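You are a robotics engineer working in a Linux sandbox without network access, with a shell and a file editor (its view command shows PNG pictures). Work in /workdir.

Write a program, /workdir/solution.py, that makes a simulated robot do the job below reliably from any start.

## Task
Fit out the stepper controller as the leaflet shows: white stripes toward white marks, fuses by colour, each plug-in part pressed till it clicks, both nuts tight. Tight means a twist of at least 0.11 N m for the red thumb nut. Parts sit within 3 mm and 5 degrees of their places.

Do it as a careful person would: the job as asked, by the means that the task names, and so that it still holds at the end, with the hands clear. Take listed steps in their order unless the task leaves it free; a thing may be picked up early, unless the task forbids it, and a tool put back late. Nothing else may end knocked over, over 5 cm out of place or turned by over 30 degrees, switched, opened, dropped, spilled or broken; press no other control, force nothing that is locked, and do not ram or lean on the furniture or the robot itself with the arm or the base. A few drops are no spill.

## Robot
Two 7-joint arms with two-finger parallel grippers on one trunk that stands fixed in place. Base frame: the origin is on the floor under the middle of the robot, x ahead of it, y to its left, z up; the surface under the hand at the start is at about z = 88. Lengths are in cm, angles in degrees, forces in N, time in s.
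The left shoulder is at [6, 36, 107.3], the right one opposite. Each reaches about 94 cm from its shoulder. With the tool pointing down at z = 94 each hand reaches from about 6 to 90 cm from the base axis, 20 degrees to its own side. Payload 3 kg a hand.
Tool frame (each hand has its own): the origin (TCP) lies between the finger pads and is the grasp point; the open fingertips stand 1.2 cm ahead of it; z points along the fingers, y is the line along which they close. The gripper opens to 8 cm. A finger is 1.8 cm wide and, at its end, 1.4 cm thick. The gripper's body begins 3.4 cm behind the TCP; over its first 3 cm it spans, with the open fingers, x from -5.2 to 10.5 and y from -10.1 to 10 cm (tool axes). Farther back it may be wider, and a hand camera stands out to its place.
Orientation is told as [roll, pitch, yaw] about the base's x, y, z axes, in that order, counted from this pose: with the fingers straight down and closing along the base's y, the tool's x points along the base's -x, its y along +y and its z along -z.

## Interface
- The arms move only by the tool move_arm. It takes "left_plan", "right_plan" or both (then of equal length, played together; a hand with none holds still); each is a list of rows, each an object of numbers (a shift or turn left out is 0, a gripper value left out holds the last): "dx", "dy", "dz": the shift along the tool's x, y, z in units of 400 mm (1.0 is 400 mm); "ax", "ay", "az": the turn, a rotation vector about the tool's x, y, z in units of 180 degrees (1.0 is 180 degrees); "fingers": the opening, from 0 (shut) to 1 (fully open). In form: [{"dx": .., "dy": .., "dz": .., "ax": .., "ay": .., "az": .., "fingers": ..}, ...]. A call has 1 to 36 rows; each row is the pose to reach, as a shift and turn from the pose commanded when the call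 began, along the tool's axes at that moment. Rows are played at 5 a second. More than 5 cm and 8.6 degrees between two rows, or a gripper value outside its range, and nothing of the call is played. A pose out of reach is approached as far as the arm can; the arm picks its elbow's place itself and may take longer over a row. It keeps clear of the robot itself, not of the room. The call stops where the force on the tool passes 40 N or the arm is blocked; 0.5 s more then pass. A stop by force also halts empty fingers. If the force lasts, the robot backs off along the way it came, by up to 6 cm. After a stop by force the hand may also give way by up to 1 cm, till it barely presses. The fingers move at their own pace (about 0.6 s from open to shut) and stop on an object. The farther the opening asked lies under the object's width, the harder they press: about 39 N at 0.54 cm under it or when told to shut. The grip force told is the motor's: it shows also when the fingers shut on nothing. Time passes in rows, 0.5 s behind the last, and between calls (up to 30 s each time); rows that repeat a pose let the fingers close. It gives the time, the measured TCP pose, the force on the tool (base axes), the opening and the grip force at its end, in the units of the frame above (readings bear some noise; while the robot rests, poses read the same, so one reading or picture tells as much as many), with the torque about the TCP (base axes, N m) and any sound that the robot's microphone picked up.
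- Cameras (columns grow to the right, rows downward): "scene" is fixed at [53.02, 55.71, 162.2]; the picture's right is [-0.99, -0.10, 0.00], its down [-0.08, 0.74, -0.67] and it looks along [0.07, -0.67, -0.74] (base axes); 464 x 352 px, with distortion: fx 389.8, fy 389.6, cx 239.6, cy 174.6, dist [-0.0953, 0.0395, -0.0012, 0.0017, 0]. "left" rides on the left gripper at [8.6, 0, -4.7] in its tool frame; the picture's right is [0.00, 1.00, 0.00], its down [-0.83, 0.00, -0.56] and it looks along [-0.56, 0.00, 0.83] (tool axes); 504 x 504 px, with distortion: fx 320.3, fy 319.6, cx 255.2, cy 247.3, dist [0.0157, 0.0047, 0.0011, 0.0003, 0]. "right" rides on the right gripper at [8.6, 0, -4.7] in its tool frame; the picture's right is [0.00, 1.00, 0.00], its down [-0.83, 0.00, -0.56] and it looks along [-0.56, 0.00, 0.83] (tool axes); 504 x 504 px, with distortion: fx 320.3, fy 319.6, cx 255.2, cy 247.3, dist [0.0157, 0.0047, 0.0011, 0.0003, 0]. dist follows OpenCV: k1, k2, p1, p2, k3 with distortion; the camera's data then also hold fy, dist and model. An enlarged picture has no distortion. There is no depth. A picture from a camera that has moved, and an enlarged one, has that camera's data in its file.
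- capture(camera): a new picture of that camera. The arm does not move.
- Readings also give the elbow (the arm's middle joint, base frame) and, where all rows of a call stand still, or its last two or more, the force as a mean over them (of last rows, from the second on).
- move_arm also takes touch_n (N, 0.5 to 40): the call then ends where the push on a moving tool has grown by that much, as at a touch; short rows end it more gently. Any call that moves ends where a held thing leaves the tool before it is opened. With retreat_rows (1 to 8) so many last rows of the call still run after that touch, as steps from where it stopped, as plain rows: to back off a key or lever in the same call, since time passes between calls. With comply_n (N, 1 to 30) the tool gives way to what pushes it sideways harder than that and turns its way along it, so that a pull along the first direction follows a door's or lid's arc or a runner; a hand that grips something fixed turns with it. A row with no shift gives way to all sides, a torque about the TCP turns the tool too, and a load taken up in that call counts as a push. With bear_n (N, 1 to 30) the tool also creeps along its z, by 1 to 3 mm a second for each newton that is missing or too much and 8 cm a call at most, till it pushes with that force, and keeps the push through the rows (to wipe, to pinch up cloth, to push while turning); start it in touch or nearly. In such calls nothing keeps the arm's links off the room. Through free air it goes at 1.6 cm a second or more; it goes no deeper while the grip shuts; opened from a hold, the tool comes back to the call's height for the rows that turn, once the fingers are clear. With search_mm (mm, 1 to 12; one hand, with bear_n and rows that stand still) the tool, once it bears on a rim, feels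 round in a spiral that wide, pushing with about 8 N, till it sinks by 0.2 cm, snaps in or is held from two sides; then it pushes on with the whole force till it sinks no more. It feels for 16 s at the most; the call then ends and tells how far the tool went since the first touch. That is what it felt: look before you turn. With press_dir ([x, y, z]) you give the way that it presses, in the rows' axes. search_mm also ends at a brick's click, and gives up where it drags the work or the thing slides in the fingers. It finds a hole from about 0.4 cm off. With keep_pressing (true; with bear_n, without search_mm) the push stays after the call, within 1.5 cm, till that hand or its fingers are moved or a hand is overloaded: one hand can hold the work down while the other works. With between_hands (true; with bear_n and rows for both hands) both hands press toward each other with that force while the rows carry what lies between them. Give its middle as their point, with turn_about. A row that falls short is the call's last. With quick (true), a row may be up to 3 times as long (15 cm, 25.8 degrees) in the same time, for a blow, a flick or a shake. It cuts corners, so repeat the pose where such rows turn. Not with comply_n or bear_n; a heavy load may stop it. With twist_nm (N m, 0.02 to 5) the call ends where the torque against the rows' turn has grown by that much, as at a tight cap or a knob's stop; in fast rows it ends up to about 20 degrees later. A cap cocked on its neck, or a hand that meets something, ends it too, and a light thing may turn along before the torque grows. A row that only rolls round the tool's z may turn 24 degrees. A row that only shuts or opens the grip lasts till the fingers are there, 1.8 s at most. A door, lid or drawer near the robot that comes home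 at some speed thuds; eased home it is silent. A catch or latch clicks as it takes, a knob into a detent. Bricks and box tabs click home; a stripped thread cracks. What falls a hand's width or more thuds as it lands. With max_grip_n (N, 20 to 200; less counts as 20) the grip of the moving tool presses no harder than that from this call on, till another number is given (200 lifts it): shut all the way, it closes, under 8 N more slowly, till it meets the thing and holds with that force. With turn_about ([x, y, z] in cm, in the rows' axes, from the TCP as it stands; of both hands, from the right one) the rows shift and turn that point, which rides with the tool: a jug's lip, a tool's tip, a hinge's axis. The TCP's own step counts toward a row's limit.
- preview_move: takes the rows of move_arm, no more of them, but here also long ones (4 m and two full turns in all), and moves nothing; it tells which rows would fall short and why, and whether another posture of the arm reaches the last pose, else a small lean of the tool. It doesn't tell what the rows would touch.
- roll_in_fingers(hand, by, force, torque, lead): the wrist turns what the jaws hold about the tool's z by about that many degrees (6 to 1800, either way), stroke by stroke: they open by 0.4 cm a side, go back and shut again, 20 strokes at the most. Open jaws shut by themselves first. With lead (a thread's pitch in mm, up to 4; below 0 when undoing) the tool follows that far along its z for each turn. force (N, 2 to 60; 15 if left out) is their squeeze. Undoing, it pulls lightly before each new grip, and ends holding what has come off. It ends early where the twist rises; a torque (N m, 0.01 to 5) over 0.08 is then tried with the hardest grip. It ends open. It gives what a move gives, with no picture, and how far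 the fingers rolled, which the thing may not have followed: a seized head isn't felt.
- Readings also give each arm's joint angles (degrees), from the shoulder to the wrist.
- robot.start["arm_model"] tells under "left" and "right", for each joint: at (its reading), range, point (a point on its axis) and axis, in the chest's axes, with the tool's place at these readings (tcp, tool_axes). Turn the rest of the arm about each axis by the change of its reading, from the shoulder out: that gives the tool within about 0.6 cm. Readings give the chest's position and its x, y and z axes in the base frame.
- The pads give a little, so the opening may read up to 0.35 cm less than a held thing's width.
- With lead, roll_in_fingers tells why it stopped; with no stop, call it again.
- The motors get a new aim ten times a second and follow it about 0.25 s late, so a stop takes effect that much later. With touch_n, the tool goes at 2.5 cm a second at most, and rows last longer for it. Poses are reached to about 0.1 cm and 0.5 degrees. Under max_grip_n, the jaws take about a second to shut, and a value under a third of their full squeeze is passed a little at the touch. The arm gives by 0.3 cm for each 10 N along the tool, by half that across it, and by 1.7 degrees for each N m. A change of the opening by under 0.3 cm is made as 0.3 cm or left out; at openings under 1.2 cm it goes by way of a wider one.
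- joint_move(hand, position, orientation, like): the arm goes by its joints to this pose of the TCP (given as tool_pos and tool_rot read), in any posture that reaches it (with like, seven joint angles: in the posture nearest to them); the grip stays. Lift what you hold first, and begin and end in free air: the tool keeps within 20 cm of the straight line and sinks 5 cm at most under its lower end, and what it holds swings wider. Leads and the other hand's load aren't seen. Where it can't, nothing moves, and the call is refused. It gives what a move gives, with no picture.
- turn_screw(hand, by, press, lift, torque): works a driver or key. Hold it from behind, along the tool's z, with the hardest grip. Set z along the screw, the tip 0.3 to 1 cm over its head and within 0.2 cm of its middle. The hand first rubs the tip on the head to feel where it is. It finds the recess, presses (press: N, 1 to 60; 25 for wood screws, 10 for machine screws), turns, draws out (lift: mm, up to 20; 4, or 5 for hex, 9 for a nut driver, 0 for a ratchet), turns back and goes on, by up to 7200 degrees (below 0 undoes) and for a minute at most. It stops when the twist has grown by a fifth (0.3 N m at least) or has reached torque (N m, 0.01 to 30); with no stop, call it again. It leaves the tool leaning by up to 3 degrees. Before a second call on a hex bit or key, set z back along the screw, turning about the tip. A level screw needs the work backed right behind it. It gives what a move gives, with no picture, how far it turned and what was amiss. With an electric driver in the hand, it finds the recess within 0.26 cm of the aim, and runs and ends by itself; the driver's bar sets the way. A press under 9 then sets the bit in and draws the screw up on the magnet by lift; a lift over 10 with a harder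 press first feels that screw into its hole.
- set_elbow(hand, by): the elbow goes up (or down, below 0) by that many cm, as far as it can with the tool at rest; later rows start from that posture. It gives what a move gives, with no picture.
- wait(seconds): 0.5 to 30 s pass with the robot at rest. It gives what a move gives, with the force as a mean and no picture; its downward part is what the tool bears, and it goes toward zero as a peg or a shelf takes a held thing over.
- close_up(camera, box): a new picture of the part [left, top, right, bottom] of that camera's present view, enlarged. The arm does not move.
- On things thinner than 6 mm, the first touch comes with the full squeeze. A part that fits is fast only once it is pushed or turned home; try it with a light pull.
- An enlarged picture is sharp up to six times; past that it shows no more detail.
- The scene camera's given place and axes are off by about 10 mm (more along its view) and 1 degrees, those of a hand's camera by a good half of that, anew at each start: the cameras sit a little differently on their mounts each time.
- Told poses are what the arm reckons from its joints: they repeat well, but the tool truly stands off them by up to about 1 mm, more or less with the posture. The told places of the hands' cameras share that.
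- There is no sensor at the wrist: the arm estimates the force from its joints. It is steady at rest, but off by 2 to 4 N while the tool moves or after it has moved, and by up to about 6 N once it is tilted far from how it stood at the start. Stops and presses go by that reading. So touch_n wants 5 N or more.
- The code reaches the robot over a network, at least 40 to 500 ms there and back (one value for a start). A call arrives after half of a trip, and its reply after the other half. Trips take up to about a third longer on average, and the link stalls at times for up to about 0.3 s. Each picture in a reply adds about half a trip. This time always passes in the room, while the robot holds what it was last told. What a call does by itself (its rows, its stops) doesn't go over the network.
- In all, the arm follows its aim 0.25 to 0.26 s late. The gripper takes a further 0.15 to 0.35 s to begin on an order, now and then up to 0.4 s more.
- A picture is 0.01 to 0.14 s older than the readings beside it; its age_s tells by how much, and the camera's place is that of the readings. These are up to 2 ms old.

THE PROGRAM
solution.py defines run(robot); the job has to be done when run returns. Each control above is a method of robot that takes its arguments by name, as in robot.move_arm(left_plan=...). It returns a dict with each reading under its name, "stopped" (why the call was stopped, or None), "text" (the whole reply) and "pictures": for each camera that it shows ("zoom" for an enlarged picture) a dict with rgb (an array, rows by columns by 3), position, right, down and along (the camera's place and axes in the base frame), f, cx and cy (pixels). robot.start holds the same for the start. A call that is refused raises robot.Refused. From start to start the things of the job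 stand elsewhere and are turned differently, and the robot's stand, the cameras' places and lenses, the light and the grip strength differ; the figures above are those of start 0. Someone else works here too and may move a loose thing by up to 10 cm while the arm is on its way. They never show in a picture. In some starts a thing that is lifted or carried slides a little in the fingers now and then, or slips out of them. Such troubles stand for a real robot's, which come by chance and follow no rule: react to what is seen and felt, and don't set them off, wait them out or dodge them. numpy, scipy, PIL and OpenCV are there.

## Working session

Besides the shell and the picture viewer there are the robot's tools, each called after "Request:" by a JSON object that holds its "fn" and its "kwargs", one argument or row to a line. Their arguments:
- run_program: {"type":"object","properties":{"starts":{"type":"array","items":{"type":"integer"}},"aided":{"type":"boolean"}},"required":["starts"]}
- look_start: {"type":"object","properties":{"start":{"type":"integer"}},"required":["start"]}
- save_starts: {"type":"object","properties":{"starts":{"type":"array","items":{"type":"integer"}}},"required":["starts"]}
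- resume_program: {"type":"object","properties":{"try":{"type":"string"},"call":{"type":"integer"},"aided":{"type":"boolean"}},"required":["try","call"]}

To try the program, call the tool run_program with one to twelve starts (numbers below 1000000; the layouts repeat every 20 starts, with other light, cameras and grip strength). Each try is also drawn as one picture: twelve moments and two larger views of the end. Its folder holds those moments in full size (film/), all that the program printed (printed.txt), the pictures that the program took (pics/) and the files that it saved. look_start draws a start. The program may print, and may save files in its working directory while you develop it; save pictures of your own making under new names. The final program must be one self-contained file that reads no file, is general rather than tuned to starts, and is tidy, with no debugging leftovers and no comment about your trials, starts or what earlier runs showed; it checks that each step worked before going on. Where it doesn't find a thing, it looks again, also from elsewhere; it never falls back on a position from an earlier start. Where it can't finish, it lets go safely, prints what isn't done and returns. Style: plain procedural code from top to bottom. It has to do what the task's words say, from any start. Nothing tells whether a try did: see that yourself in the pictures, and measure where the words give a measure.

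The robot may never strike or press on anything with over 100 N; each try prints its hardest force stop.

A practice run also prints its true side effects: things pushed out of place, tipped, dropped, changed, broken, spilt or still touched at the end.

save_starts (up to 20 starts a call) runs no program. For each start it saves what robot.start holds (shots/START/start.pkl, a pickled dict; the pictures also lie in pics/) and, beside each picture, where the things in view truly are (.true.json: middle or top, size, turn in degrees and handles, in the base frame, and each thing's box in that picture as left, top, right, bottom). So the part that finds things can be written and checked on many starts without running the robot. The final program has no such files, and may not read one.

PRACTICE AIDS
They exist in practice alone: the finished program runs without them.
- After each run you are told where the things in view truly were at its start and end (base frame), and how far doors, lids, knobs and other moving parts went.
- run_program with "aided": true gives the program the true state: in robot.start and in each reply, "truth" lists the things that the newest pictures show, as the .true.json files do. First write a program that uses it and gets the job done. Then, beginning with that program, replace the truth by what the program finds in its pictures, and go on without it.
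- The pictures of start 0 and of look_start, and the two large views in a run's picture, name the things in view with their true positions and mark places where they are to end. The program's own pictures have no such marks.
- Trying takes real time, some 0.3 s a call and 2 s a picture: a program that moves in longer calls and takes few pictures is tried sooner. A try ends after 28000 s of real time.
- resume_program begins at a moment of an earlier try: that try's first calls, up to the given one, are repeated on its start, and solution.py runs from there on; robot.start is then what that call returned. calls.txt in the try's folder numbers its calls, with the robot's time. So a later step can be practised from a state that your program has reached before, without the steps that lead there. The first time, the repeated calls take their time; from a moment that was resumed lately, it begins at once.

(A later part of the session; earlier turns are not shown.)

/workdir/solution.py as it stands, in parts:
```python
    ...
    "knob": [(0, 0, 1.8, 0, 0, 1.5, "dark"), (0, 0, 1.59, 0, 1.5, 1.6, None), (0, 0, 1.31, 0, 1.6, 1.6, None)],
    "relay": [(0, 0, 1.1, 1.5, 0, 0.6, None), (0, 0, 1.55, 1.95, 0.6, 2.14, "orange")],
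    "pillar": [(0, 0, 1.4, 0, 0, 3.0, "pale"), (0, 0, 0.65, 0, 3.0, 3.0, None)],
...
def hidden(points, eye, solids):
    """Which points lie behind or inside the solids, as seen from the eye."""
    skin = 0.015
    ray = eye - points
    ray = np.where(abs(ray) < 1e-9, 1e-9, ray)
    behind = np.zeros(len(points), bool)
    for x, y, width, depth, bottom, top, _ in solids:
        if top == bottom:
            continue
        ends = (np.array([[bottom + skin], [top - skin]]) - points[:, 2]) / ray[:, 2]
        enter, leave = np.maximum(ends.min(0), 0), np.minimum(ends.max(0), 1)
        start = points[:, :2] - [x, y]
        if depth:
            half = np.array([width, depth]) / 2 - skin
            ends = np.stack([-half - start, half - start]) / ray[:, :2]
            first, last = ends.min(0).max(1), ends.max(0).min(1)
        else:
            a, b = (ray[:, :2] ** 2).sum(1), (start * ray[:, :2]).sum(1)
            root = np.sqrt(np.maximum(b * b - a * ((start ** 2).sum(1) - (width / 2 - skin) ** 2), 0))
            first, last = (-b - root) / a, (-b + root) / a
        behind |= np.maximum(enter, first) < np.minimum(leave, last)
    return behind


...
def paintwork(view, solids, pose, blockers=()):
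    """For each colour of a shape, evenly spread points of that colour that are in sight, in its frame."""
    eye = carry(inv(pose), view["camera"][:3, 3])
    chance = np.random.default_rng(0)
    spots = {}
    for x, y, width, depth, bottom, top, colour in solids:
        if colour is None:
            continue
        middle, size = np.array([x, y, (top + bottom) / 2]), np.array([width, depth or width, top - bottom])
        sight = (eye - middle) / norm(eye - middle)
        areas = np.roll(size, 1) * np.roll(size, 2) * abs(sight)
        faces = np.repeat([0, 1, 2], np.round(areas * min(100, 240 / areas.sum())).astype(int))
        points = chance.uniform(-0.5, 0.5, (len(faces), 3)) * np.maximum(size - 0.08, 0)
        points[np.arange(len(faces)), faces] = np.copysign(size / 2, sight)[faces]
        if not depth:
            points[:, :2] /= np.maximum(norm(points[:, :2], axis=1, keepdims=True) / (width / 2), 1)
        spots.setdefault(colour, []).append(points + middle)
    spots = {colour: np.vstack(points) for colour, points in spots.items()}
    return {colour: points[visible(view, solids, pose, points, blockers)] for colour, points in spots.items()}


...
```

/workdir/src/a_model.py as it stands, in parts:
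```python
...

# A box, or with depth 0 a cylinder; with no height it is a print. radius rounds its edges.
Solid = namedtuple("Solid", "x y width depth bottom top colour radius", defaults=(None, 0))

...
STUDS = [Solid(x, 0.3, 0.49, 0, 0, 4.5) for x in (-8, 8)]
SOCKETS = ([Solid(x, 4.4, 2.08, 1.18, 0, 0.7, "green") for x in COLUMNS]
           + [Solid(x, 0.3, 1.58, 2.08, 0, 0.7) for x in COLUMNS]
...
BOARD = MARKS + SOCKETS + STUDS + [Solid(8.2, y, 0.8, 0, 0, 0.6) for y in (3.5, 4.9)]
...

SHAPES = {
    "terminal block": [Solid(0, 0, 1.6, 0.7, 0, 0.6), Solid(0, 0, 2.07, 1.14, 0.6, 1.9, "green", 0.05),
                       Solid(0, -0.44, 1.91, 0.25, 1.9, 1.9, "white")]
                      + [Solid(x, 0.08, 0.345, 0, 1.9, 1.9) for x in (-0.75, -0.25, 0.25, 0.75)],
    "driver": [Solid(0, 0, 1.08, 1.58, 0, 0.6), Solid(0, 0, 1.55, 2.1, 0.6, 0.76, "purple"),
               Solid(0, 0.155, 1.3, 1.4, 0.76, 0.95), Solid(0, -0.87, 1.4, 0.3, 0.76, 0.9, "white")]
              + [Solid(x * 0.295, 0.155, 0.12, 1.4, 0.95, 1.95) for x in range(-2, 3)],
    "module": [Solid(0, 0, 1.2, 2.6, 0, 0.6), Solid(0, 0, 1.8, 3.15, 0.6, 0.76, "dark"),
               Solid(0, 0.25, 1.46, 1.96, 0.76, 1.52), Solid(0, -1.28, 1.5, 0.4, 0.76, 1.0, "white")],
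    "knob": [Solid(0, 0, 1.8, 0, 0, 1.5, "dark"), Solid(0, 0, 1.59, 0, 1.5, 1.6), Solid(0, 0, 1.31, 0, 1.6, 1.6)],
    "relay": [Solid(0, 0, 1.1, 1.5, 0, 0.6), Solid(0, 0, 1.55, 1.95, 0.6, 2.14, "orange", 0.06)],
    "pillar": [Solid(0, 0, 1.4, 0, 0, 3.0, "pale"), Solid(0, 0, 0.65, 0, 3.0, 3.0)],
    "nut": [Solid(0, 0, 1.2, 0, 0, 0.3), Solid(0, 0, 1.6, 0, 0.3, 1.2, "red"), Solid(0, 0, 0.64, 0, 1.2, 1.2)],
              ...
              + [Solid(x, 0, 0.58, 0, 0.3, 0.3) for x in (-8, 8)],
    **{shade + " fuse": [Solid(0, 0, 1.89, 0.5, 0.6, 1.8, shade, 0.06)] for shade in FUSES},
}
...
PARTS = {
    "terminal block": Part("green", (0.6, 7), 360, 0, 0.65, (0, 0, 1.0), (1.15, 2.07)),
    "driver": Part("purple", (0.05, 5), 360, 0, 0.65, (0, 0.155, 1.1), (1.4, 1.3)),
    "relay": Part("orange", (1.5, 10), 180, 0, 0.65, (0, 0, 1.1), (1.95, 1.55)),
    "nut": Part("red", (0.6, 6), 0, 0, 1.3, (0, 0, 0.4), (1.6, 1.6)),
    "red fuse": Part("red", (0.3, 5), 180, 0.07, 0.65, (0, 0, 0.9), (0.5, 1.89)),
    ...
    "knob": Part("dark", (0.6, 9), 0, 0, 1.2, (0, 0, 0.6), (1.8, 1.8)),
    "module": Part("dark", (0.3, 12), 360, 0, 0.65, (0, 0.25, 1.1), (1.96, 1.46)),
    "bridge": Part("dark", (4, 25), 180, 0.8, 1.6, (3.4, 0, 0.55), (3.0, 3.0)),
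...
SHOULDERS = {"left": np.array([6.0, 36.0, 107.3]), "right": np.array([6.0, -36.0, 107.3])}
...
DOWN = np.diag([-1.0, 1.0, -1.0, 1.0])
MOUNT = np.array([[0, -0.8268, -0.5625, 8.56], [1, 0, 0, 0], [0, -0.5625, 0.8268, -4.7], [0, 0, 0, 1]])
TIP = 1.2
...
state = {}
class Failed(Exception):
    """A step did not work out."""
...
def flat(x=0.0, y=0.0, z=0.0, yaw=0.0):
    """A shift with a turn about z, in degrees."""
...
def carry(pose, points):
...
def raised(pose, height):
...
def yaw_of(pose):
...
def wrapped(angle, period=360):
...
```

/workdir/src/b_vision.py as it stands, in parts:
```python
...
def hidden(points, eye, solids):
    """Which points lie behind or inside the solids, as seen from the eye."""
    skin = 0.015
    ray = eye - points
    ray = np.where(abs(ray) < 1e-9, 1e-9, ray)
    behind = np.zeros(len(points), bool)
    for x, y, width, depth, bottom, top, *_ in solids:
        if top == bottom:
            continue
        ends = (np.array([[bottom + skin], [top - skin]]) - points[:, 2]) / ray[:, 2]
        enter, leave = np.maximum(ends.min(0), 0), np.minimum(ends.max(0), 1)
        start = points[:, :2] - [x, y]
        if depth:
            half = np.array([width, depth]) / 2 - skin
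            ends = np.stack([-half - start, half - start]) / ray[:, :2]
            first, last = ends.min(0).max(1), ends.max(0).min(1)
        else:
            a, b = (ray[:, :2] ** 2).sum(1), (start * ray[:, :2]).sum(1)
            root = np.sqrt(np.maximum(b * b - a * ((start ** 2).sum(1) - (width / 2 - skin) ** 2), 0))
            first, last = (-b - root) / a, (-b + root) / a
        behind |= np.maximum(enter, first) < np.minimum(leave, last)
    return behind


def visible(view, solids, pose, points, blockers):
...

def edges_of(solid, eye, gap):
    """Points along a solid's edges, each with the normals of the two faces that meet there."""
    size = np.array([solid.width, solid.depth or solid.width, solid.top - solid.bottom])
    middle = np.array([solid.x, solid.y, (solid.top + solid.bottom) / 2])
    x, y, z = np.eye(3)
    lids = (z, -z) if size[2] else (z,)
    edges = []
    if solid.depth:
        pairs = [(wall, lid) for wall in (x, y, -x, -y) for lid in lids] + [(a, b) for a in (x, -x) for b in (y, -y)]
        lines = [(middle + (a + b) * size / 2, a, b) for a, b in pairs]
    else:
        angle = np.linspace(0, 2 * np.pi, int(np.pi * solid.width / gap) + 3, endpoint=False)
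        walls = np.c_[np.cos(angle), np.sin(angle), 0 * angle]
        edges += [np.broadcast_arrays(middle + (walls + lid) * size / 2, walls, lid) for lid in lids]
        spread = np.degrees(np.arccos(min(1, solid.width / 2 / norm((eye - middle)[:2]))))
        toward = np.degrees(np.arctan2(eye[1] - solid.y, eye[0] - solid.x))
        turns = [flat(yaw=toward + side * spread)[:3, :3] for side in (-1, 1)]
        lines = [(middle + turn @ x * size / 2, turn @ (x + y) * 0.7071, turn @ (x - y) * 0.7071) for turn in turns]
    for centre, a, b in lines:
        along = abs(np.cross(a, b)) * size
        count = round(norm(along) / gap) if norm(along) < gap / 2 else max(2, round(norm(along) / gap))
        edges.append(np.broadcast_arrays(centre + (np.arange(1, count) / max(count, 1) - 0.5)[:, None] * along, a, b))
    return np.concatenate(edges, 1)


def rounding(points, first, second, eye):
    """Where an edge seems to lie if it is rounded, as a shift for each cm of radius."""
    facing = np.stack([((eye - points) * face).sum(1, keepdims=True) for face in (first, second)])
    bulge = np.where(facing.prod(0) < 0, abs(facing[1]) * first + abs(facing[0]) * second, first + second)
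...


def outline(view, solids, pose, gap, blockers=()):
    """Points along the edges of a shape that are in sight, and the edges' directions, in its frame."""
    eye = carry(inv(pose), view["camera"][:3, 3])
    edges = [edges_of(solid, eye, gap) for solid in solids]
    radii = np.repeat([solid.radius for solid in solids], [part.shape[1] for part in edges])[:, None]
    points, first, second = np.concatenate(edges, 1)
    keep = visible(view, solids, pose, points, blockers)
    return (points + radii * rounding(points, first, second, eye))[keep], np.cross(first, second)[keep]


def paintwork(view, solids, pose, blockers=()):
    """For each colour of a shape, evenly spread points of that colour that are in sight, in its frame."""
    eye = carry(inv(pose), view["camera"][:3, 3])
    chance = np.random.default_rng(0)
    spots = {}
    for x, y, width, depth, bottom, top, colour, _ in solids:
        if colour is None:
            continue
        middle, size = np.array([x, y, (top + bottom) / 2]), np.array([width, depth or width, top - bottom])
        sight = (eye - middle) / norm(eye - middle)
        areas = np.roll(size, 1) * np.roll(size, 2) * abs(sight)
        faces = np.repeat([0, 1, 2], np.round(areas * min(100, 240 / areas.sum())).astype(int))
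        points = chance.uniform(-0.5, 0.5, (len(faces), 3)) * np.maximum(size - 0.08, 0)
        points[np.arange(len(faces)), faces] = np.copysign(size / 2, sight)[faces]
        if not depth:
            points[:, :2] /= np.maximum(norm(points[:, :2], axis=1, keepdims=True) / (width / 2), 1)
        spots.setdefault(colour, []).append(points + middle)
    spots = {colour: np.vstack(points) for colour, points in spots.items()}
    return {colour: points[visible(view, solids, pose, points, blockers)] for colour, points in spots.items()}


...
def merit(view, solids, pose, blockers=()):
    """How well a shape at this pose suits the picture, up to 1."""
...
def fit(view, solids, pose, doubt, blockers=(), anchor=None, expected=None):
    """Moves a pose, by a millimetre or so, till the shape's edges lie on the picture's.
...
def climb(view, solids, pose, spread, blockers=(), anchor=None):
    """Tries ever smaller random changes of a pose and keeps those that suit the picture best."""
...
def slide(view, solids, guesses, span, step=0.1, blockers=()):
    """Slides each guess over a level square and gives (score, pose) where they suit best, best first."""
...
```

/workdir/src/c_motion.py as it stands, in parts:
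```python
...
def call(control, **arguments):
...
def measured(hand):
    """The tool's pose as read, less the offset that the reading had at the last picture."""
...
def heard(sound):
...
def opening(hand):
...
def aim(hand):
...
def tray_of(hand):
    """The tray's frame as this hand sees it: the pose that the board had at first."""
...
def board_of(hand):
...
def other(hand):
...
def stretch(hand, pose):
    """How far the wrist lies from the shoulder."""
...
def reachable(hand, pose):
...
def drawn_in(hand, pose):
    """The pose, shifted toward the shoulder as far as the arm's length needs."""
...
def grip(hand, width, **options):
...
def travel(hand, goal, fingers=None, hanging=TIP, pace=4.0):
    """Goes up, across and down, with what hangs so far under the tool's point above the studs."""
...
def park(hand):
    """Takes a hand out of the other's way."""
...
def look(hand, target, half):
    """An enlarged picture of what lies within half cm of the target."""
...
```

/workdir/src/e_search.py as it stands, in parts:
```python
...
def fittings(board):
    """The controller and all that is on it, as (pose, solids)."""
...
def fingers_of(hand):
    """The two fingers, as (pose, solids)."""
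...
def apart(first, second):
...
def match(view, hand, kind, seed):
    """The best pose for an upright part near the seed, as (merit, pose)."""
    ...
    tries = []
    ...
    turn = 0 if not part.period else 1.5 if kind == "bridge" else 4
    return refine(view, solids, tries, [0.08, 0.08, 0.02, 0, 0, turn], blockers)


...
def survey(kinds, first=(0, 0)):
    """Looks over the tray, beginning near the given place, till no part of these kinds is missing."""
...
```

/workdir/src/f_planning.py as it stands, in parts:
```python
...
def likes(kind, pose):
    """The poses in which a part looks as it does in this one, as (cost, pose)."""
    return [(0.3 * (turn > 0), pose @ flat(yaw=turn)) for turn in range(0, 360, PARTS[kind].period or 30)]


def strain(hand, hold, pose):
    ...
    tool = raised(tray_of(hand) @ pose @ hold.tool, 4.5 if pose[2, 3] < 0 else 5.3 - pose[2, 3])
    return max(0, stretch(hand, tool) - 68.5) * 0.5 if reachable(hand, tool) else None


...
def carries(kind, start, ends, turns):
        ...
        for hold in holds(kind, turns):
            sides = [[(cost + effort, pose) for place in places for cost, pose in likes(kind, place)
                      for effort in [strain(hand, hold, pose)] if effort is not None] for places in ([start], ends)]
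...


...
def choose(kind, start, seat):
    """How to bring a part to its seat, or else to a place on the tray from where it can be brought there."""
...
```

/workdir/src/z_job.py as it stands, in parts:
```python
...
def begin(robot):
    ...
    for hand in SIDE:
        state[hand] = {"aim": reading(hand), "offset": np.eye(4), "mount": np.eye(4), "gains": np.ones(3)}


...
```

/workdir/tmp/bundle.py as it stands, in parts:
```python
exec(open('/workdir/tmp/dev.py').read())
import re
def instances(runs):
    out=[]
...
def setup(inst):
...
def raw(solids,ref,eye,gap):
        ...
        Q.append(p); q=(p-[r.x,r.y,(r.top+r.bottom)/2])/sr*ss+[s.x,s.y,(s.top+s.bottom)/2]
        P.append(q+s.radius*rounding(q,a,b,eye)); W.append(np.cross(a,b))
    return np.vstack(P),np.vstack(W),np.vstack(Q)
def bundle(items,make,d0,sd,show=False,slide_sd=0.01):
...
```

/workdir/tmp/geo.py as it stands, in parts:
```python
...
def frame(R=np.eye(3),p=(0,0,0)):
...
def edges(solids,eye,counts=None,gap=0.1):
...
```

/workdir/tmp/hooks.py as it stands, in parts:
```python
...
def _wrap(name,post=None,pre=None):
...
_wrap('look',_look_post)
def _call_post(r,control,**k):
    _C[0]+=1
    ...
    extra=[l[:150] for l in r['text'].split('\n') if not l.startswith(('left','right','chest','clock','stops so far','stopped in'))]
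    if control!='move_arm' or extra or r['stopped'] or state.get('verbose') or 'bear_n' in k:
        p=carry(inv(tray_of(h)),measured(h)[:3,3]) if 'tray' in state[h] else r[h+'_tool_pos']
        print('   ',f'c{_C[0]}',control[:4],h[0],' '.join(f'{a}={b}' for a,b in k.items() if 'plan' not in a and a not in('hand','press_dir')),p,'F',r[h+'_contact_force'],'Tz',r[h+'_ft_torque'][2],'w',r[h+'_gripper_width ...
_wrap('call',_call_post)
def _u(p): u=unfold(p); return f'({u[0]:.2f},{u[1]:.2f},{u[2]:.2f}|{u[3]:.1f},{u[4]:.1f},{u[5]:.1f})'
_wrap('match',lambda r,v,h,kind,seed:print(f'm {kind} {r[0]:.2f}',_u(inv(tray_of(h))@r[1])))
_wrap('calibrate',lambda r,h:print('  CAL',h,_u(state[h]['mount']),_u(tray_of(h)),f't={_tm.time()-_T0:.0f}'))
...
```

View /workdir/tmp/m.png

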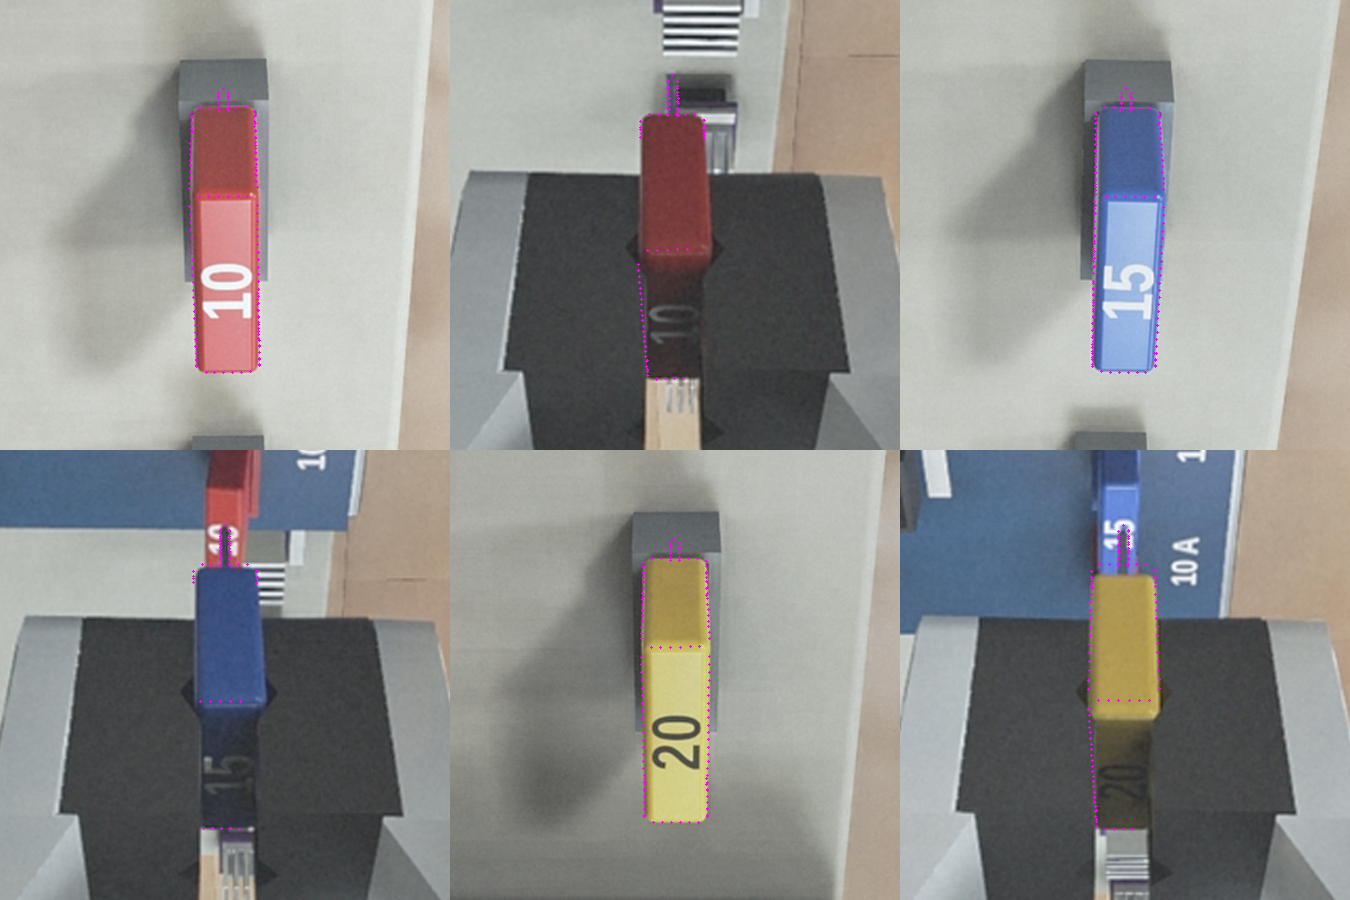

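```bash
cd /workdir && python3 - <<'E'
p='src/b_vision.py'; s=open(p).read()
a=s.index('def edges_of'); b=s.index('def rounding'); c=s.index('def paintwork')
dev=s[a:b]
t=open('tmp/bundle.py').read().replace('import re\n','import re\n'+dev).replace('q+s.radius*rounding(q,a,b,eye)','q'); open('tmp/bundle.py','w').write(t)
s=s[:a]+'''def outline(view, solids, pose, gap, blockers=()):
    """Points along the edges of a shape that are in sight, and the edges' directions, in its frame."""
    eye = carry(inv(pose), view["camera"][:3, 3])
    points, ways, lines = [], [], []
    for x, y, width, depth, bottom, top, _ in solids:
        if depth:
            corners = np.array([[-1, -1], [1, -1], [1, 1], [-1, 1]]) * [width / 2, depth / 2] + [x, y]
            lines += [((*corners[k - 1], z), (*corners[k], z)) for z in {bottom, top} for k in range(4)]
        else:
            angle = np.linspace(0, 2 * np.pi, int(np.pi * width / gap) + 3, endpoint=False)
            for z in {bottom, top}:
                points.append(np.c_[np.cos(angle), np.sin(angle), 0 * angle] * width / 2 + [x, y, z])
                ways.append(np.c_[-np.sin(angle), np.cos(angle), 0 * angle])
            spread = np.arccos(min(1, width / 2 / np.hypot(eye[0] - x, eye[1] - y)))
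            angle = np.arctan2(eye[1] - y, eye[0] - x) + np.array([spread, -spread])
            corners = np.c_[np.cos(angle), np.sin(angle)] * width / 2 + [x, y]
        if top > bottom:
            lines += [((*corner, bottom), (*corner, top)) for corner in corners]
    for start, end in np.array(lines).reshape(-1, 2, 3):
        length = norm(end - start)
        count = max(2, round(length / gap))
        points.append(start + np.arange(1, count)[:, None] / count * (end - start))
        ways.append(np.tile((end - start) / length, (count - 1, 1)))
    points, ways = np.vstack(points), np.vstack(ways)
    keep = visible(view, solids, pose, points, blockers)
    return points[keep], ways[keep]


'''+s[c:]
s=s.replace('top, *_ in solids','top, _ in solids').replace('top, colour, _ in solids','top, colour in solids')
open(p,'w').write(s)
p='src/f_planning.py'; s=open(p).read().replace('top, *_ in solids','top, _ in solids'); open(p,'w').write(s)
p='src/a_model.py'; s=open(p).read()
s=s.replace(' radius rounds its edges.','').replace('colour radius", defaults=(None, 0))','colour", defaults=[None])').replace('"green", 0.05)','"green")').replace('"orange", 0.06)','"orange")').replace('shade, 0.06)','shade)')
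open(p,'w').write(s)
E
cat > tmp/t7.py <<'E'
exec(open('/workdir/tmp/bundle.py').read())
I=instances(sys.argv[2:])
S=Solid
M={'fuse':(lambda k,d:[S(0,0,d[0],d[1],d[2],d[3],k.split()[0])],[1.83,.51,.6,1.8],[.1,.1,.1,.1]),
'relay':(lambda k,d:[S(0,0,1.1,1.5,d[4],d[2]),S(0,0,d[0],d[1],d[2],d[3],'orange')],[1.55,1.95,.6,2.12,0],[.1,.1,.1,.1,.001]),
'terminal':(lambda k,d:[S(0,0,1.6,.7,0,d[2]),S(0,0,d[0],d[1],d[2],d[3],'green'),S(0,d[4],d[5],d[6],d[7],d[7],'white')]+[S(x*d[8],d[9],d[10],0,d[7],d[7]) for x in(-1.5,-.5,.5,1.5)],[2.07,1.14,.6,1.9,-.44,1.91,.25,1.9,.5,.08,.345],[.05]*11),
'module':(lambda k,d:[S(0,0,1.2,2.6,0,d[2]),S(0,0,d[0],d[1],d[2],d[3],'dark'),S(0,d[4],d[5],d[6],d[3],d[7]),S(0,d[8],d[9],d[10],d[3],d[11],'white')],[1.8,3.15,.6,.76,.25,1.46,1.96,1.52,-1.28,1.5,.4,1.0],[.05]*12),
'driver':(lambda k,d:[S(0,0,1.1,1.6,0,d[2]),S(0,0,d[0],d[1],d[2],d[3],'purple'),S(0,d[4],4*d[12]+d[5],d[6],d[3],d[13]),S(0,d[8],d[9],d[10],d[3],d[11],'white')]+[S(x*d[12],d[4],d[5],d[6],d[13],d[7]) for x in range(-2,3)],[1.55,2.1,.6,.76,.155,.12,1.4,1.95,-.87,1.4,.3,.9,.295,.95],[.05]*14),
'knob':(lambda k,d:[S(0,0,d[0],0,0,d[1],'dark'),S(0,0,d[2],0,d[1],d[3]),S(0,0,d[4],0,d[3],d[3])],[1.8,1.5,1.59,1.6,1.31],[.05]*5),
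'pillar':(lambda k,d:[S(0,0,d[0],0,0,d[1],'pale'),S(0,0,d[2],0,d[1],d[1])],[1.4,3,.65],[.05]*3),
'nut':(lambda k,d:[S(0,0,d[0],0,0,d[1]),S(0,0,d[2],0,d[1],d[3],'red'),S(0,0,d[4],0,d[3],d[3])],[1.2,.3,1.6,1.2,.64],[.05]*5),
}
for k in sys.argv[1].split(','):
    print(k); its=[setup(i) for i in I if k in i[3]][:24]
    bundle(its,*M[k],True,0.02); os.system(f'cp /workdir/tmp/m.png /workdir/tmp/m_{k}.png')
E
rm -f tmp/m.png; time python3 tmp/t7.py fuse,relay,terminal,module,driver,knob,pillar,nut 013_start0 013_start11 014_start2 014_start3; python3 - <<'E'
import cv2,numpy as np
ims=[cv2.imread(f'/workdir/tmp/m_{k}.png')[:450,:900] for k in('module','driver','terminal','knob','pillar','nut')]
cv2.imwrite('/workdir/tmp/m.png',cv2.resize(np.vstack([np.hstack(ims[i:i+2]) for i in(0,2,4)]),None,fx=.85,fy=.85,interpolation=cv2.INTER_AREA))
E
```

```text
fuse
dims [1.807 0.523 0.558 1.801] +- [0.006 0.002 0.025 0.024]
   013_start0 77 r red fuse dxyz [-0.    0.01  0.03] z-z0 -0.03 y -0.11 cost 38
   013_start0 79 r blue fuse dxyz [-0.01  0.03  0.05] z-z0 0.01 y -0.09 cost 36
   013_start0 81 r yellow fuse dxyz [0.09 0.01 0.13] z-z0 0.05 y -0.12 cost 45
   013_start11 77 r red fuse dxyz [-0.05  0.01 -0.03] z-z0 -0.01 y -0.02 cost 27
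   013_start11 79 l blue fuse dxyz [-0.03  0.01  0.03] z-z0 0.01 y -0.01 cost 22
   013_start11 81 r yellow fuse dxyz [-0.01  0.01  0.02] z-z0 -0.03 y -0.02 cost 26
   014_start2 24 l red fuse dxyz [-0.04 -0.01  0.04] z-z0 0.00 y 0.01 cost 31
   014_start2 36 l yellow fuse dxyz [-0.06 -0.01  0.07] z-z0 -0.01 y 0.02 cost 29
   014_start3 24 l red fuse dxyz [-0.03 -0.    0.03] z-z0 0.02 y 0.00 cost 36
   014_start3 36 l yellow fuse dxyz [-0.07  0.    0.1 ] z-z0 -0.01 y -0.00 cost 51
relay
dims [ 1.512  1.932  0.59   2.109 -0.   ] +- [0.006 0.004 0.005 0.006 0.001]
   013_start0 83 r relay dxyz [ 0.04 -0.    0.06] z-z0 -0.01 y -0.07 cost 50
   013_start0 85 r relay dxyz [ 0.02 -0.    0.05] z-z0 -0.01 y -0.07 cost 35
   013_start11 83 r relay dxyz [ 0.01 -0.    0.01] z-z0 -0.06 y -0.00 cost 41
   013_start11 88 r relay dxyz [0.03 0.   0.04] z-z0 -0.05 y -0.00 cost 77
terminal
dims [ 2.028  1.183  0.577  1.861 -0.448  1.923  0.253  1.892  0.502  0.072  0.346] +- [0.006 0.003 0.006 0.006 0.002 0.012 0.003 0.006 0.002 0.002 0.002]
   013_start0 25 l terminal block dxyz [-0.04  0.01  0.06] z-z0 0.04 y -0.00 cost 29
   013_start0 27 l terminal block dxyz [-0.02  0.01  0.04] z-z0 -0.01 y -0.00 cost 30
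   013_start0 29 l terminal block dxyz [ 0.03  0.   -0.01] z-z0 -0.00 y 0.01 cost 31
   013_start0 31 l terminal block dxyz [ 0.04  0.01 -0.05] z-z0 -0.01 y 0.00 cost 27
   013_start11 25 l terminal block dxyz [-0.02  0.01  0.04] z-z0 -0.01 y 0.01 cost 31
   013_start11 27 l terminal block dxyz [-0.03  0.02  0.05] z-z0 0.03 y 0.01 cost 30
   013_start11 29 l terminal block dxyz [ 0.05  0.01 -0.05] z-z0 -0.00 y 0.01 cost 33
   013_start11 31 l terminal block dxyz [ 0.02  0.02 -0.02] z-z0 -0.01 y 0.00 cost 27
module
dims [ 1.795  3.193  0.58   0.741  0.253  1.436  1.984  1.527 -1.311  1.495  0.395  1.028] +- [0.009 0.008 0.008 0.005 0.004 0.006 0.006 0.006 0.004 0.012 0.005 0.012]
   013_start0 35 l module dxyz [ 0.04  0.   -0.09] z-z0 -0.03 y -0.00 cost 25
   013_start11 35 l module dxyz [-0.01  0.01  0.01] z-z0 -0.03 y 0.00 cost 19
   014_start2 28 l module dxyz [ 0.1   0.   -0.12] z-z0 -0.02 y 0.00 cost 36
   014_start3 28 l module dxyz [ 0.05  0.01 -0.07] z-z0 -0.01 y 0.01 cost 20
driver
dims [ 1.48   2.084  0.552  0.744  0.143  0.128  1.401  1.97  -0.876  1.409  0.3    0.895  0.286  0.939] +- [0.019 0.01  0.014 0.012 0.006 0.005 0.008 0.011 0.006 0.027 0.008 0.02  0.002 0.011]
   014_start2 32 l driver dxyz [ 0.11  0.   -0.13] z-z0 -0.03 y 0.02 cost 48
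   014_start3 32 l driver dxyz [-0.04  0.01  0.02] z-z0 0.10 y 0.02 cost 47
knob
dims [1.81  1.48  1.603 1.671 1.308] +- [0.033 0.026 0.034 0.027 0.036]
   013_start0 33 r knob dxyz [-1.42  1.04  0.07] z-z0 0.00 y 3.29 cost 19
   013_start11 33 l knob dxyz [0.28 0.84 0.11] z-z0 0.03 y -0.11 cost 12
pillarTraceback (most recent call last):
  File "/workdir/tmp/t7.py", line 15, in <module>
    bundle(its,*M[k],True,0.02); os.system(f'cp /workdir/tmp/m.png /workdir/tmp/m_{k}.png')
    ~~~~~~^^^^^^^^^^^^^^^^^^^^^
  File "<string>", line 63, in bundle
  File "/workdir/src/b_vision.py", line 198, in nearest_edges
    tones = sample(view["tones"], line)
  File "/workdir/src/b_vision.py", line 33, in sample
    return cv2.remap(image, pixels[..., 0], pixels[..., 1], cv2.INTER_LINEAR)
           ~~~~~~~~~^^^^^^^^^^^^^^^^^^^^^^^^^^^^^^^^^^^^^^^^^^^^^^^^^^^^^^^^^
cv2.error: OpenCV(4.12.0) /io/opencv/modules/imgproc/src/imgwarp.cpp:1703: error: (-215:Assertion failed) !_map1.empty() in function 'remap'


real	0m50.876s
user	0m55.608s
sys	0m1.224s
[ WARN:0@0.103] global loadsave.cpp:275 findDecoder imread_('/workdir/tmp/m_pillar.png'): can't open/read file: check file path/integrity
Traceback (most recent call last):
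  File "<stdin>", line 2, in <module>
TypeError: 'NoneType' object is not subscriptable
```

View /workdir/tmp/m.png

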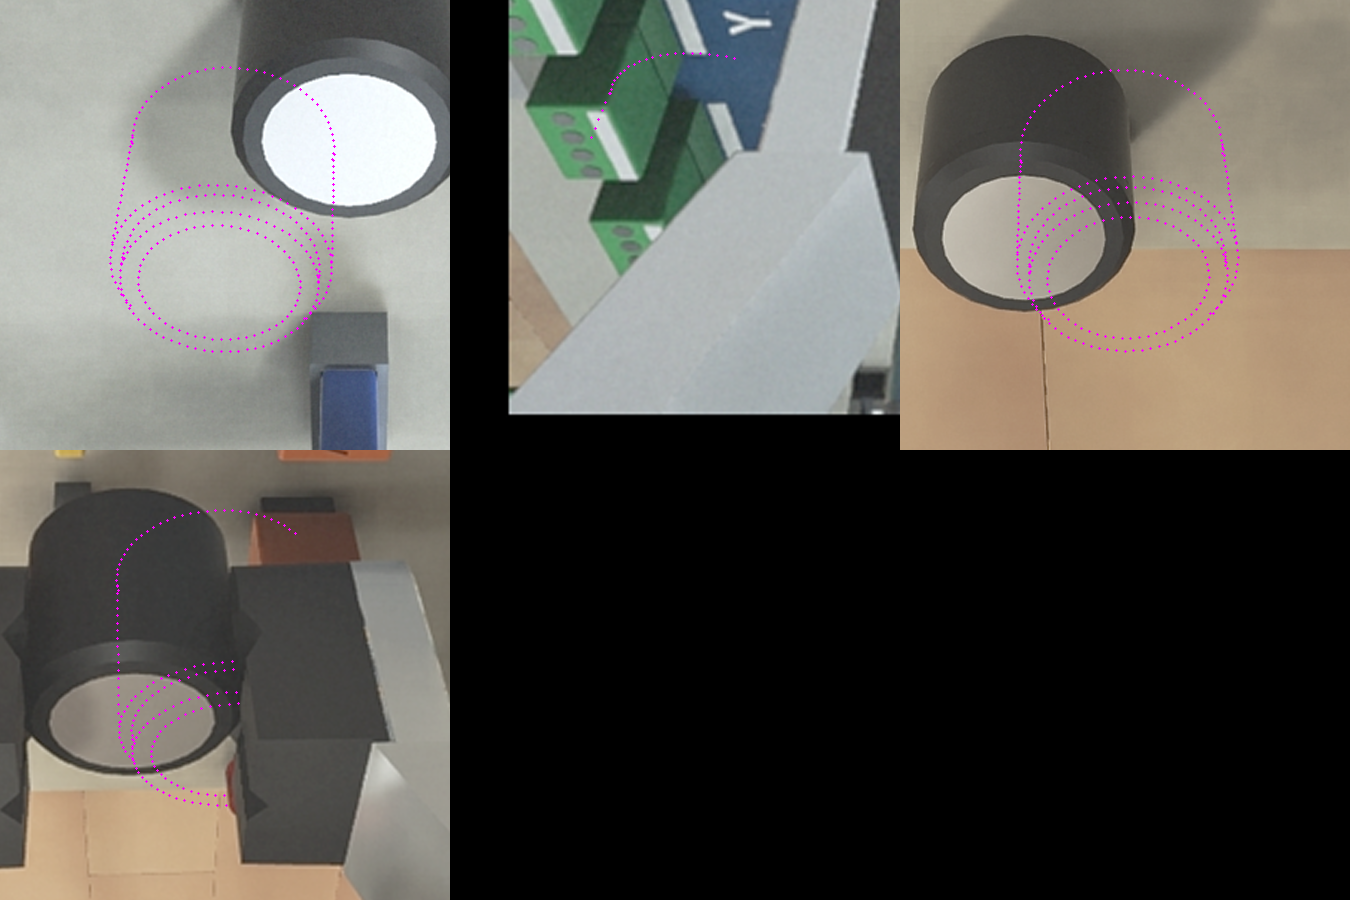

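```bash
cd /workdir && python3 - <<'E'
p='src/a_model.py'; s=open(p).read()
a=s.index('SHAPES = {'); b=s.index('    "pillar": [Solid')
s=s[:a]+'''SHAPES = {
    "terminal block": [Solid(0, 0, 1.6, 0.7, 0, 0.58), Solid(0, 0, 2.03, 1.18, 0.58, 1.87, "green"),
                       Solid(0, -0.45, 1.92, 0.25, 1.89, 1.89, "white")]
                      + [Solid(x, 0.07, 0.345, 0, 1.89, 1.89) for x in (-0.75, -0.25, 0.25, 0.75)],
    "driver": [Solid(0, 0, 1.1, 1.6, 0, 0.58), Solid(0, 0, 1.53, 2.09, 0.58, 0.75, "purple"),
               Solid(0, 0.15, 1.29, 1.4, 0.75, 0.94), Solid(0, -0.87, 1.4, 0.3, 0.75, 0.9, "white")]
              + [Solid(x * 0.29, 0.15, 0.125, 1.4, 0.94, 1.96) for x in range(-2, 3)],
    "module": [Solid(0, 0, 1.2, 2.6, 0, 0.58), Solid(0, 0, 1.8, 3.19, 0.58, 0.74, "dark"),
               Solid(0, 0.25, 1.44, 1.98, 0.74, 1.53), Solid(0, -1.31, 1.5, 0.4, 0.74, 1.03, "white")],
    "knob": [Solid(0, 0, 1.8, 0, 0, 1.5, "dark"), Solid(0, 0, 1.59, 0, 1.5, 1.6), Solid(0, 0, 1.31, 0, 1.6, 1.6)],
    "relay": [Solid(0, 0, 1.1, 1.5, 0, 0.59), Solid(0, 0, 1.51, 1.93, 0.59, 2.11, "orange")],
'''+s[b:]
s=s.replace('Solid(0, 0, 1.89, 0.5, 0.6, 1.8, shade)','Solid(0, 0, 1.81, 0.52, 0.56, 1.8, shade)').replace('(0, 0.155, 1.1)','(0, 0.15, 1.1)')
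s=s.replace('(0, 0.25, 1.1), (1.96','(0, 0.25, 1.14), (1.96')
open(p,'w').write(s)
p='src/e_search.py'; s=open(p).read()
s=s.replace('[0.08, 0.08, 0.02, 0, 0, turn]','[0.08, 0.08, 0.003, 0, 0, turn]')
open(p,'w').write(s)
p='src/f_planning.py'; s=open(p).read()
s=s.replace('''    """The poses in which a part looks as it does in this one, as (cost, pose)."""
    return [(0.3 * (turn > 0), pose @ flat(yaw=turn)) for turn in range(0, 360, PARTS[kind].period or 30)]''','''    """The poses in which a part looks as it does in this one."""
    return [pose @ flat(yaw=turn) for turn in range(0, 360, PARTS[kind].period or 30)]''')
s=s.replace('return max(0, stretch(hand, tool) - 68.5) * 0.5 if reachable(hand, tool) else None','return max(0, stretch(hand, tool) - 68.5) / 2 + stretch(hand, tool) / 50 if reachable(hand, tool) else None')
s=s.replace('''[[(cost + effort, pose) for place in places for cost, pose in likes(kind, place)''','''[[(effort, pose) for place in places for pose in likes(kind, place)''')
open(p,'w').write(s)
E
cat > src/g_handling.py <<'E'
# ---------------------------------------------------------------- taking and carrying

def holding(hand):
    return state[hand]["held"] is not None and opening(hand) > 0.2


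def take(kind, plan):
    """Looks at a part from close by and grips it."""
    hand, hold = plan.hand, plan.hold
    tray = tray_of(hand)
    pose = tray @ plan.start
    park(other(hand))
    travel(hand, raised(pose @ hold.tool, 4.5), hold.width + 1.2)
    view = look(hand, carry(pose, [PARTS[kind].hold[0] / 2, 0, 1]), 9 if kind == "bridge" else 3)
    score, seen = match(view, hand, kind, pose @ flat(*PARTS[kind].hold[:1]))
    if score < 0.35:
        raise Failed(f"the {kind} is no longer where it was")
    seen = min(likes(kind, seen), key=lambda like: abs(wrapped(yaw_of(like) - yaw_of(pose))))
    if apart(seen, pose) > 0.6 or abs(wrapped(yaw_of(seen) - yaw_of(pose))) > 16:
        state["loose"].append((kind, inv(tray) @ seen))
        raise Failed(f"the {kind} has moved")
    tool = (seen if PARTS[kind].period else flat(*seen[:3, 3], yaw_of(pose))) @ hold.tool
    if not (move(hand, [raised(tool, 2.5)]) and move(hand, [tool], touch_n=8)):
        raise Failed(f"the fingers met something on their way down to the {kind}")
    if abs(grip(hand, 0) - hold.width + 0.07) > 0.25:
        let_go(hand, 1.2)
        raise Failed(f"the {kind} was not between the fingers as it should be")
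    state[hand]["held"] = inv(hold.tool)


def bring(hand, pose):
    """Carries the held part to a pose."""
    tool = pose @ inv(state[hand]["held"])
    travel(hand, tool, hanging=tool[2, 3] - pose[2, 3], pace=2.5)


def see_held(view, hand, kind):
    """Finds how the part sits between the fingers now: as it was taken, or slid."""
    solids, tool, fingers = SHAPES[kind], view["tool"], [fingers_of(hand)]
    expected = tool @ state[hand]["held"]
    level = flat(*tool[:3, 3], yaw_of(tool))
    firm = climb(view, solids, expected, np.array([0, 0.07, 0, 0, 0, 0]), fingers, level)
    firm = fit(view, solids, firm, [0.025, 0.1, 0.015, 0.1, 0.1, 0.4], fingers, level, expected)
    slid = climb(view, solids, firm, np.array([0.12, 0.02, 0.25, 0.3, 4, 0.3]), fingers, level)
    slid = fit(view, solids, slid, [0.1, 0.1, 0.3, 0.2, 4, 0.4], fingers, level, expected)
    merits = [merit(view, solids, pose, fingers) for pose in (firm, slid)]
    state[hand]["held"] = inv(tool) @ (slid if merits[1] > 1.2 * merits[0] + 0.05 else firm)
    return merits, firm, slid


def see_board(view, hand, seat, blockers):
    """Finds the board's pose near a seat: it is not fixed to the tray."""
    board = board_of(hand)
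    blockers = [fingers_of(hand), *blockers, *fittings(board)[1:]]
    pose = slide(view, BOARD, [board], 0.8, 0.08, blockers)[0][1]
    pose = climb(view, BOARD, pose, np.array([0.05, 0.05, 0.03, 0.1, 0.1, 0.8]), blockers, board @ seat)
    pose = fit(view, BOARD, pose, [0.3, 0.3, 0.05, 0.1, 0.1, 1], blockers, board @ seat, board)
    score = merit(view, BOARD, pose, blockers)
    state["drift"] = flat(*(inv(tray_of(hand)) @ pose)[:2, 3], 0, yaw_of(pose) - yaw_of(tray_of(hand)))
    return score, pose


def line_up(hand, kind, seat):
    """Brings the held part over its seat, looks at both, and gives the tool's pose for the seated part."""
    bring(hand, raised(board_of(hand) @ seat, 5.2 - seat[2, 3]))
    view = look(hand, carry(board_of(hand) @ seat, [0, 0, 4.0 - seat[2, 3]]), 9 if kind == "bridge" else 5.5)
    see_held(view, hand, kind)
    board = see_board(view, hand, seat, [(view["tool"] @ state[hand]["held"], SHAPES[kind])])[1]
    return board @ seat @ inv(state[hand]["held"])


def bear(hand, force, rows, slant=0.0, **options):
    """Pushes down with this force. A slant toward the shoulder makes up for the way the arm gives."""
    toward = SHOULDERS[hand][:2] - aim(hand)[:2, 3]
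    way = np.r_[slant * toward / norm(toward), -1]
    move(hand, [aim(hand)] * rows, bear_n=force, press_dir=(aim(hand)[:3, :3].T @ way / norm(way)).tolist(), **options)
    if not holding(hand):
        raise Failed("the part left the fingers")


def height_over(hand, goal):
    return measured(hand)[2, 3] - goal[2, 3]


def let_go(hand, extra=0.5):
    state[hand]["held"] = None
    grip(hand, opening(hand) + extra)
    move(hand, [drawn_in(hand, raised(aim(hand), 3.0))], pace=1.5)


def set_down(hand, kind, place):
    """Stands the held part on the tray."""
    pose = tray_of(hand) @ place
    bring(hand, raised(pose, 1.5))
    see_held(look(hand, carry(pose, [0, 0, 2.5]), 3), hand, kind)
    move(hand, [raised(pose, 0.15) @ inv(state[hand]["held"])], touch_n=6)
    bear(hand, 4, 4)
    let_go(hand, 0.8)
    state["loose"].append((kind, place))


# ---------------------------------------------------------------- fitting

def lower(hand, goal, height):
    """Brings the held part straight down to this height over its seat, or till it touches."""
    if not move(hand, [raised(goal, height + 1.0)], pace=2.5):
        raise Failed("the part did not get to its place")
    move(hand, [raised(goal, height)], touch_n=7)


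def press_home(hand, kind, goal):
    """Leads a plug into its socket and presses it. Tells whether it clicked."""
    lower(hand, goal, PARTS[kind].entry + 0.2)
    for force, slant in ((6, 0), (20, 0.12), (30, 0.12)):
        bear(hand, force, 7, slant)
        if heard("snap"):
            return True
    if height_over(hand, goal) > 0.3:
        bear(hand, 30, 3, search_mm=2.5)
        if heard("snap"):
            return True
    if height_over(hand, goal) < 0.55:
        move(hand, [raised(aim(hand), -1.6)], pace=0.12)
    return heard("snap")


def thread_on(hand, kind, goal):
    """Lowers a part over the studs. Tells whether it came to rest on its seat."""
    lower(hand, goal, PARTS[kind].entry + 0.3)
    move(hand, [raised(goal, 0.6 if kind == "nut" else 0.15)], touch_n=7)
    bear(hand, 5, 8)
    least = 0.8 if kind == "nut" else 0.3
    if height_over(hand, goal) > least:
        bear(hand, 10, 3, search_mm=3)
    return height_over(hand, goal) < least


def tighten(hand, goal):
    """Turns the nut that rests on a stud down till it is tight."""
    nut = goal @ state[hand]["held"]
    level = flat(*nut[:3, 3], yaw_of(goal)) @ flat(z=PARTS["nut"].hold[2] + TIP) @ DOWN
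    rise = height_over(hand, goal)
    state[hand]["held"] = None
    grip(hand, opening(hand) + 0.8)
    state[hand]["aim"] = measured(hand)
    move(hand, [raised(level, rise)])
    for _ in range(6):
        reply = call("roll_in_fingers", hand=hand, by=1800, force=15, torque=0.16, lead=0.8)
        state[hand]["aim"] = measured(hand)
        if "twist" in reply["text"] and height_over(hand, level) < rise - 0.25:
            return
    raise Failed("the nut did not come tight")


def install(hand, kind, seat):
    """Puts the held part in its seat, with a new look before each try, and lets go of it there."""
    for _ in range(4):
        goal = line_up(hand, kind, seat)
        if (thread_on if kind in ("pillar", "bridge", "nut") else press_home)(hand, kind, goal):
            if kind == "nut":
                tighten(hand, goal)
            let_go(hand)
            return
    raise Failed(f"the {kind} did not go home")


def fit_part(kind, seat):
    """Fetches one part and fits it; a part that is lost on the way is looked for again."""
    last = (0, 0)
    for _ in range(8):
        if not any(name == kind for name, _ in state["loose"]):
            survey([kind], last)
        choices = [k for k, (name, _) in enumerate(state["loose"]) if name == kind]
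        if not choices:
            raise Failed(f"no {kind} was found")
        pose = state["loose"].pop(min(choices, key=lambda k: apart(state["loose"][k][1], seat)))[1]
        plan = choose(kind, pose, state["drift"] @ seat)
        try:
            take(kind, plan)
            if plan.end[2, 3] < -1:
                set_down(plan.hand, kind, plan.end)
                continue
            install(plan.hand, kind, seat @ flat(yaw=round(yaw_of(inv(state["drift"] @ seat) @ plan.end))))
            state["fitted"].append((kind, seat))
            return
        except Failed as trouble:
            print("Trying again:", trouble)
            last = carry(inv(tray_of(plan.hand)), aim(plan.hand)[:3, 3])[:2]
            if holding(plan.hand):
                set_down(plan.hand, kind, plan.start)
            state[plan.hand]["held"] = None
    raise Failed(f"the {kind} could not be fitted")


E
sed -i 's/"gains": np.ones(3)}/"gains": np.ones(3), "held": None}/' src/z_job.py
python3 - <<'E'
p='/workdir/tmp/hooks.py'; s=open(p).read()
s=s.replace('''_wrap('match',lambda r,v,h,kind,seed:print(f'm {kind} {r[0]:.2f}',_u(inv(tray_of(h))@r[1])))''','''_wrap('match',lambda r,v,h,kind,seed:print(f'm {kind} {r[0]:.2f}',_u(inv(tray_of(h))@r[1])) if r[0]>.2 else None)''')
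s=s.replace("""'F',r[h+'_contact_force']""","""(f'h={height_over(h,_G[0]):.2f}' if _G else ''),'F',r[h+'_contact_force']""")
s=s.replace("""def _call_post(""","""_G=[]
def _lu(r,*a): _G[:]=[r]
_wrap('line_up',_lu)
def _call_post(""")
s=s.replace("""if control!='move_arm' or extra""","""if control!='move_arm' or (_os.path.exists('/workdir/tmp/VERBOSE') and _C[0]<75 and _G) or extra""")
s+='''
_mv=move
def move(hand,*a,**k):
    r=_mv(hand,*a,**k)
    if 'left the tool' in str(state['reply']['stopped']):
        print('SLIP'); look(hand,carry(aim(hand)@MOUNT,[0,0,20]),30); robot_=state['robot']; robot_.capture(camera='scene'); _C[0]+=1
    return r
'''
open(p,'w').write(s)
E
touch tmp/VERBOSE; ./build.sh dev
```

```text
(no output)
```

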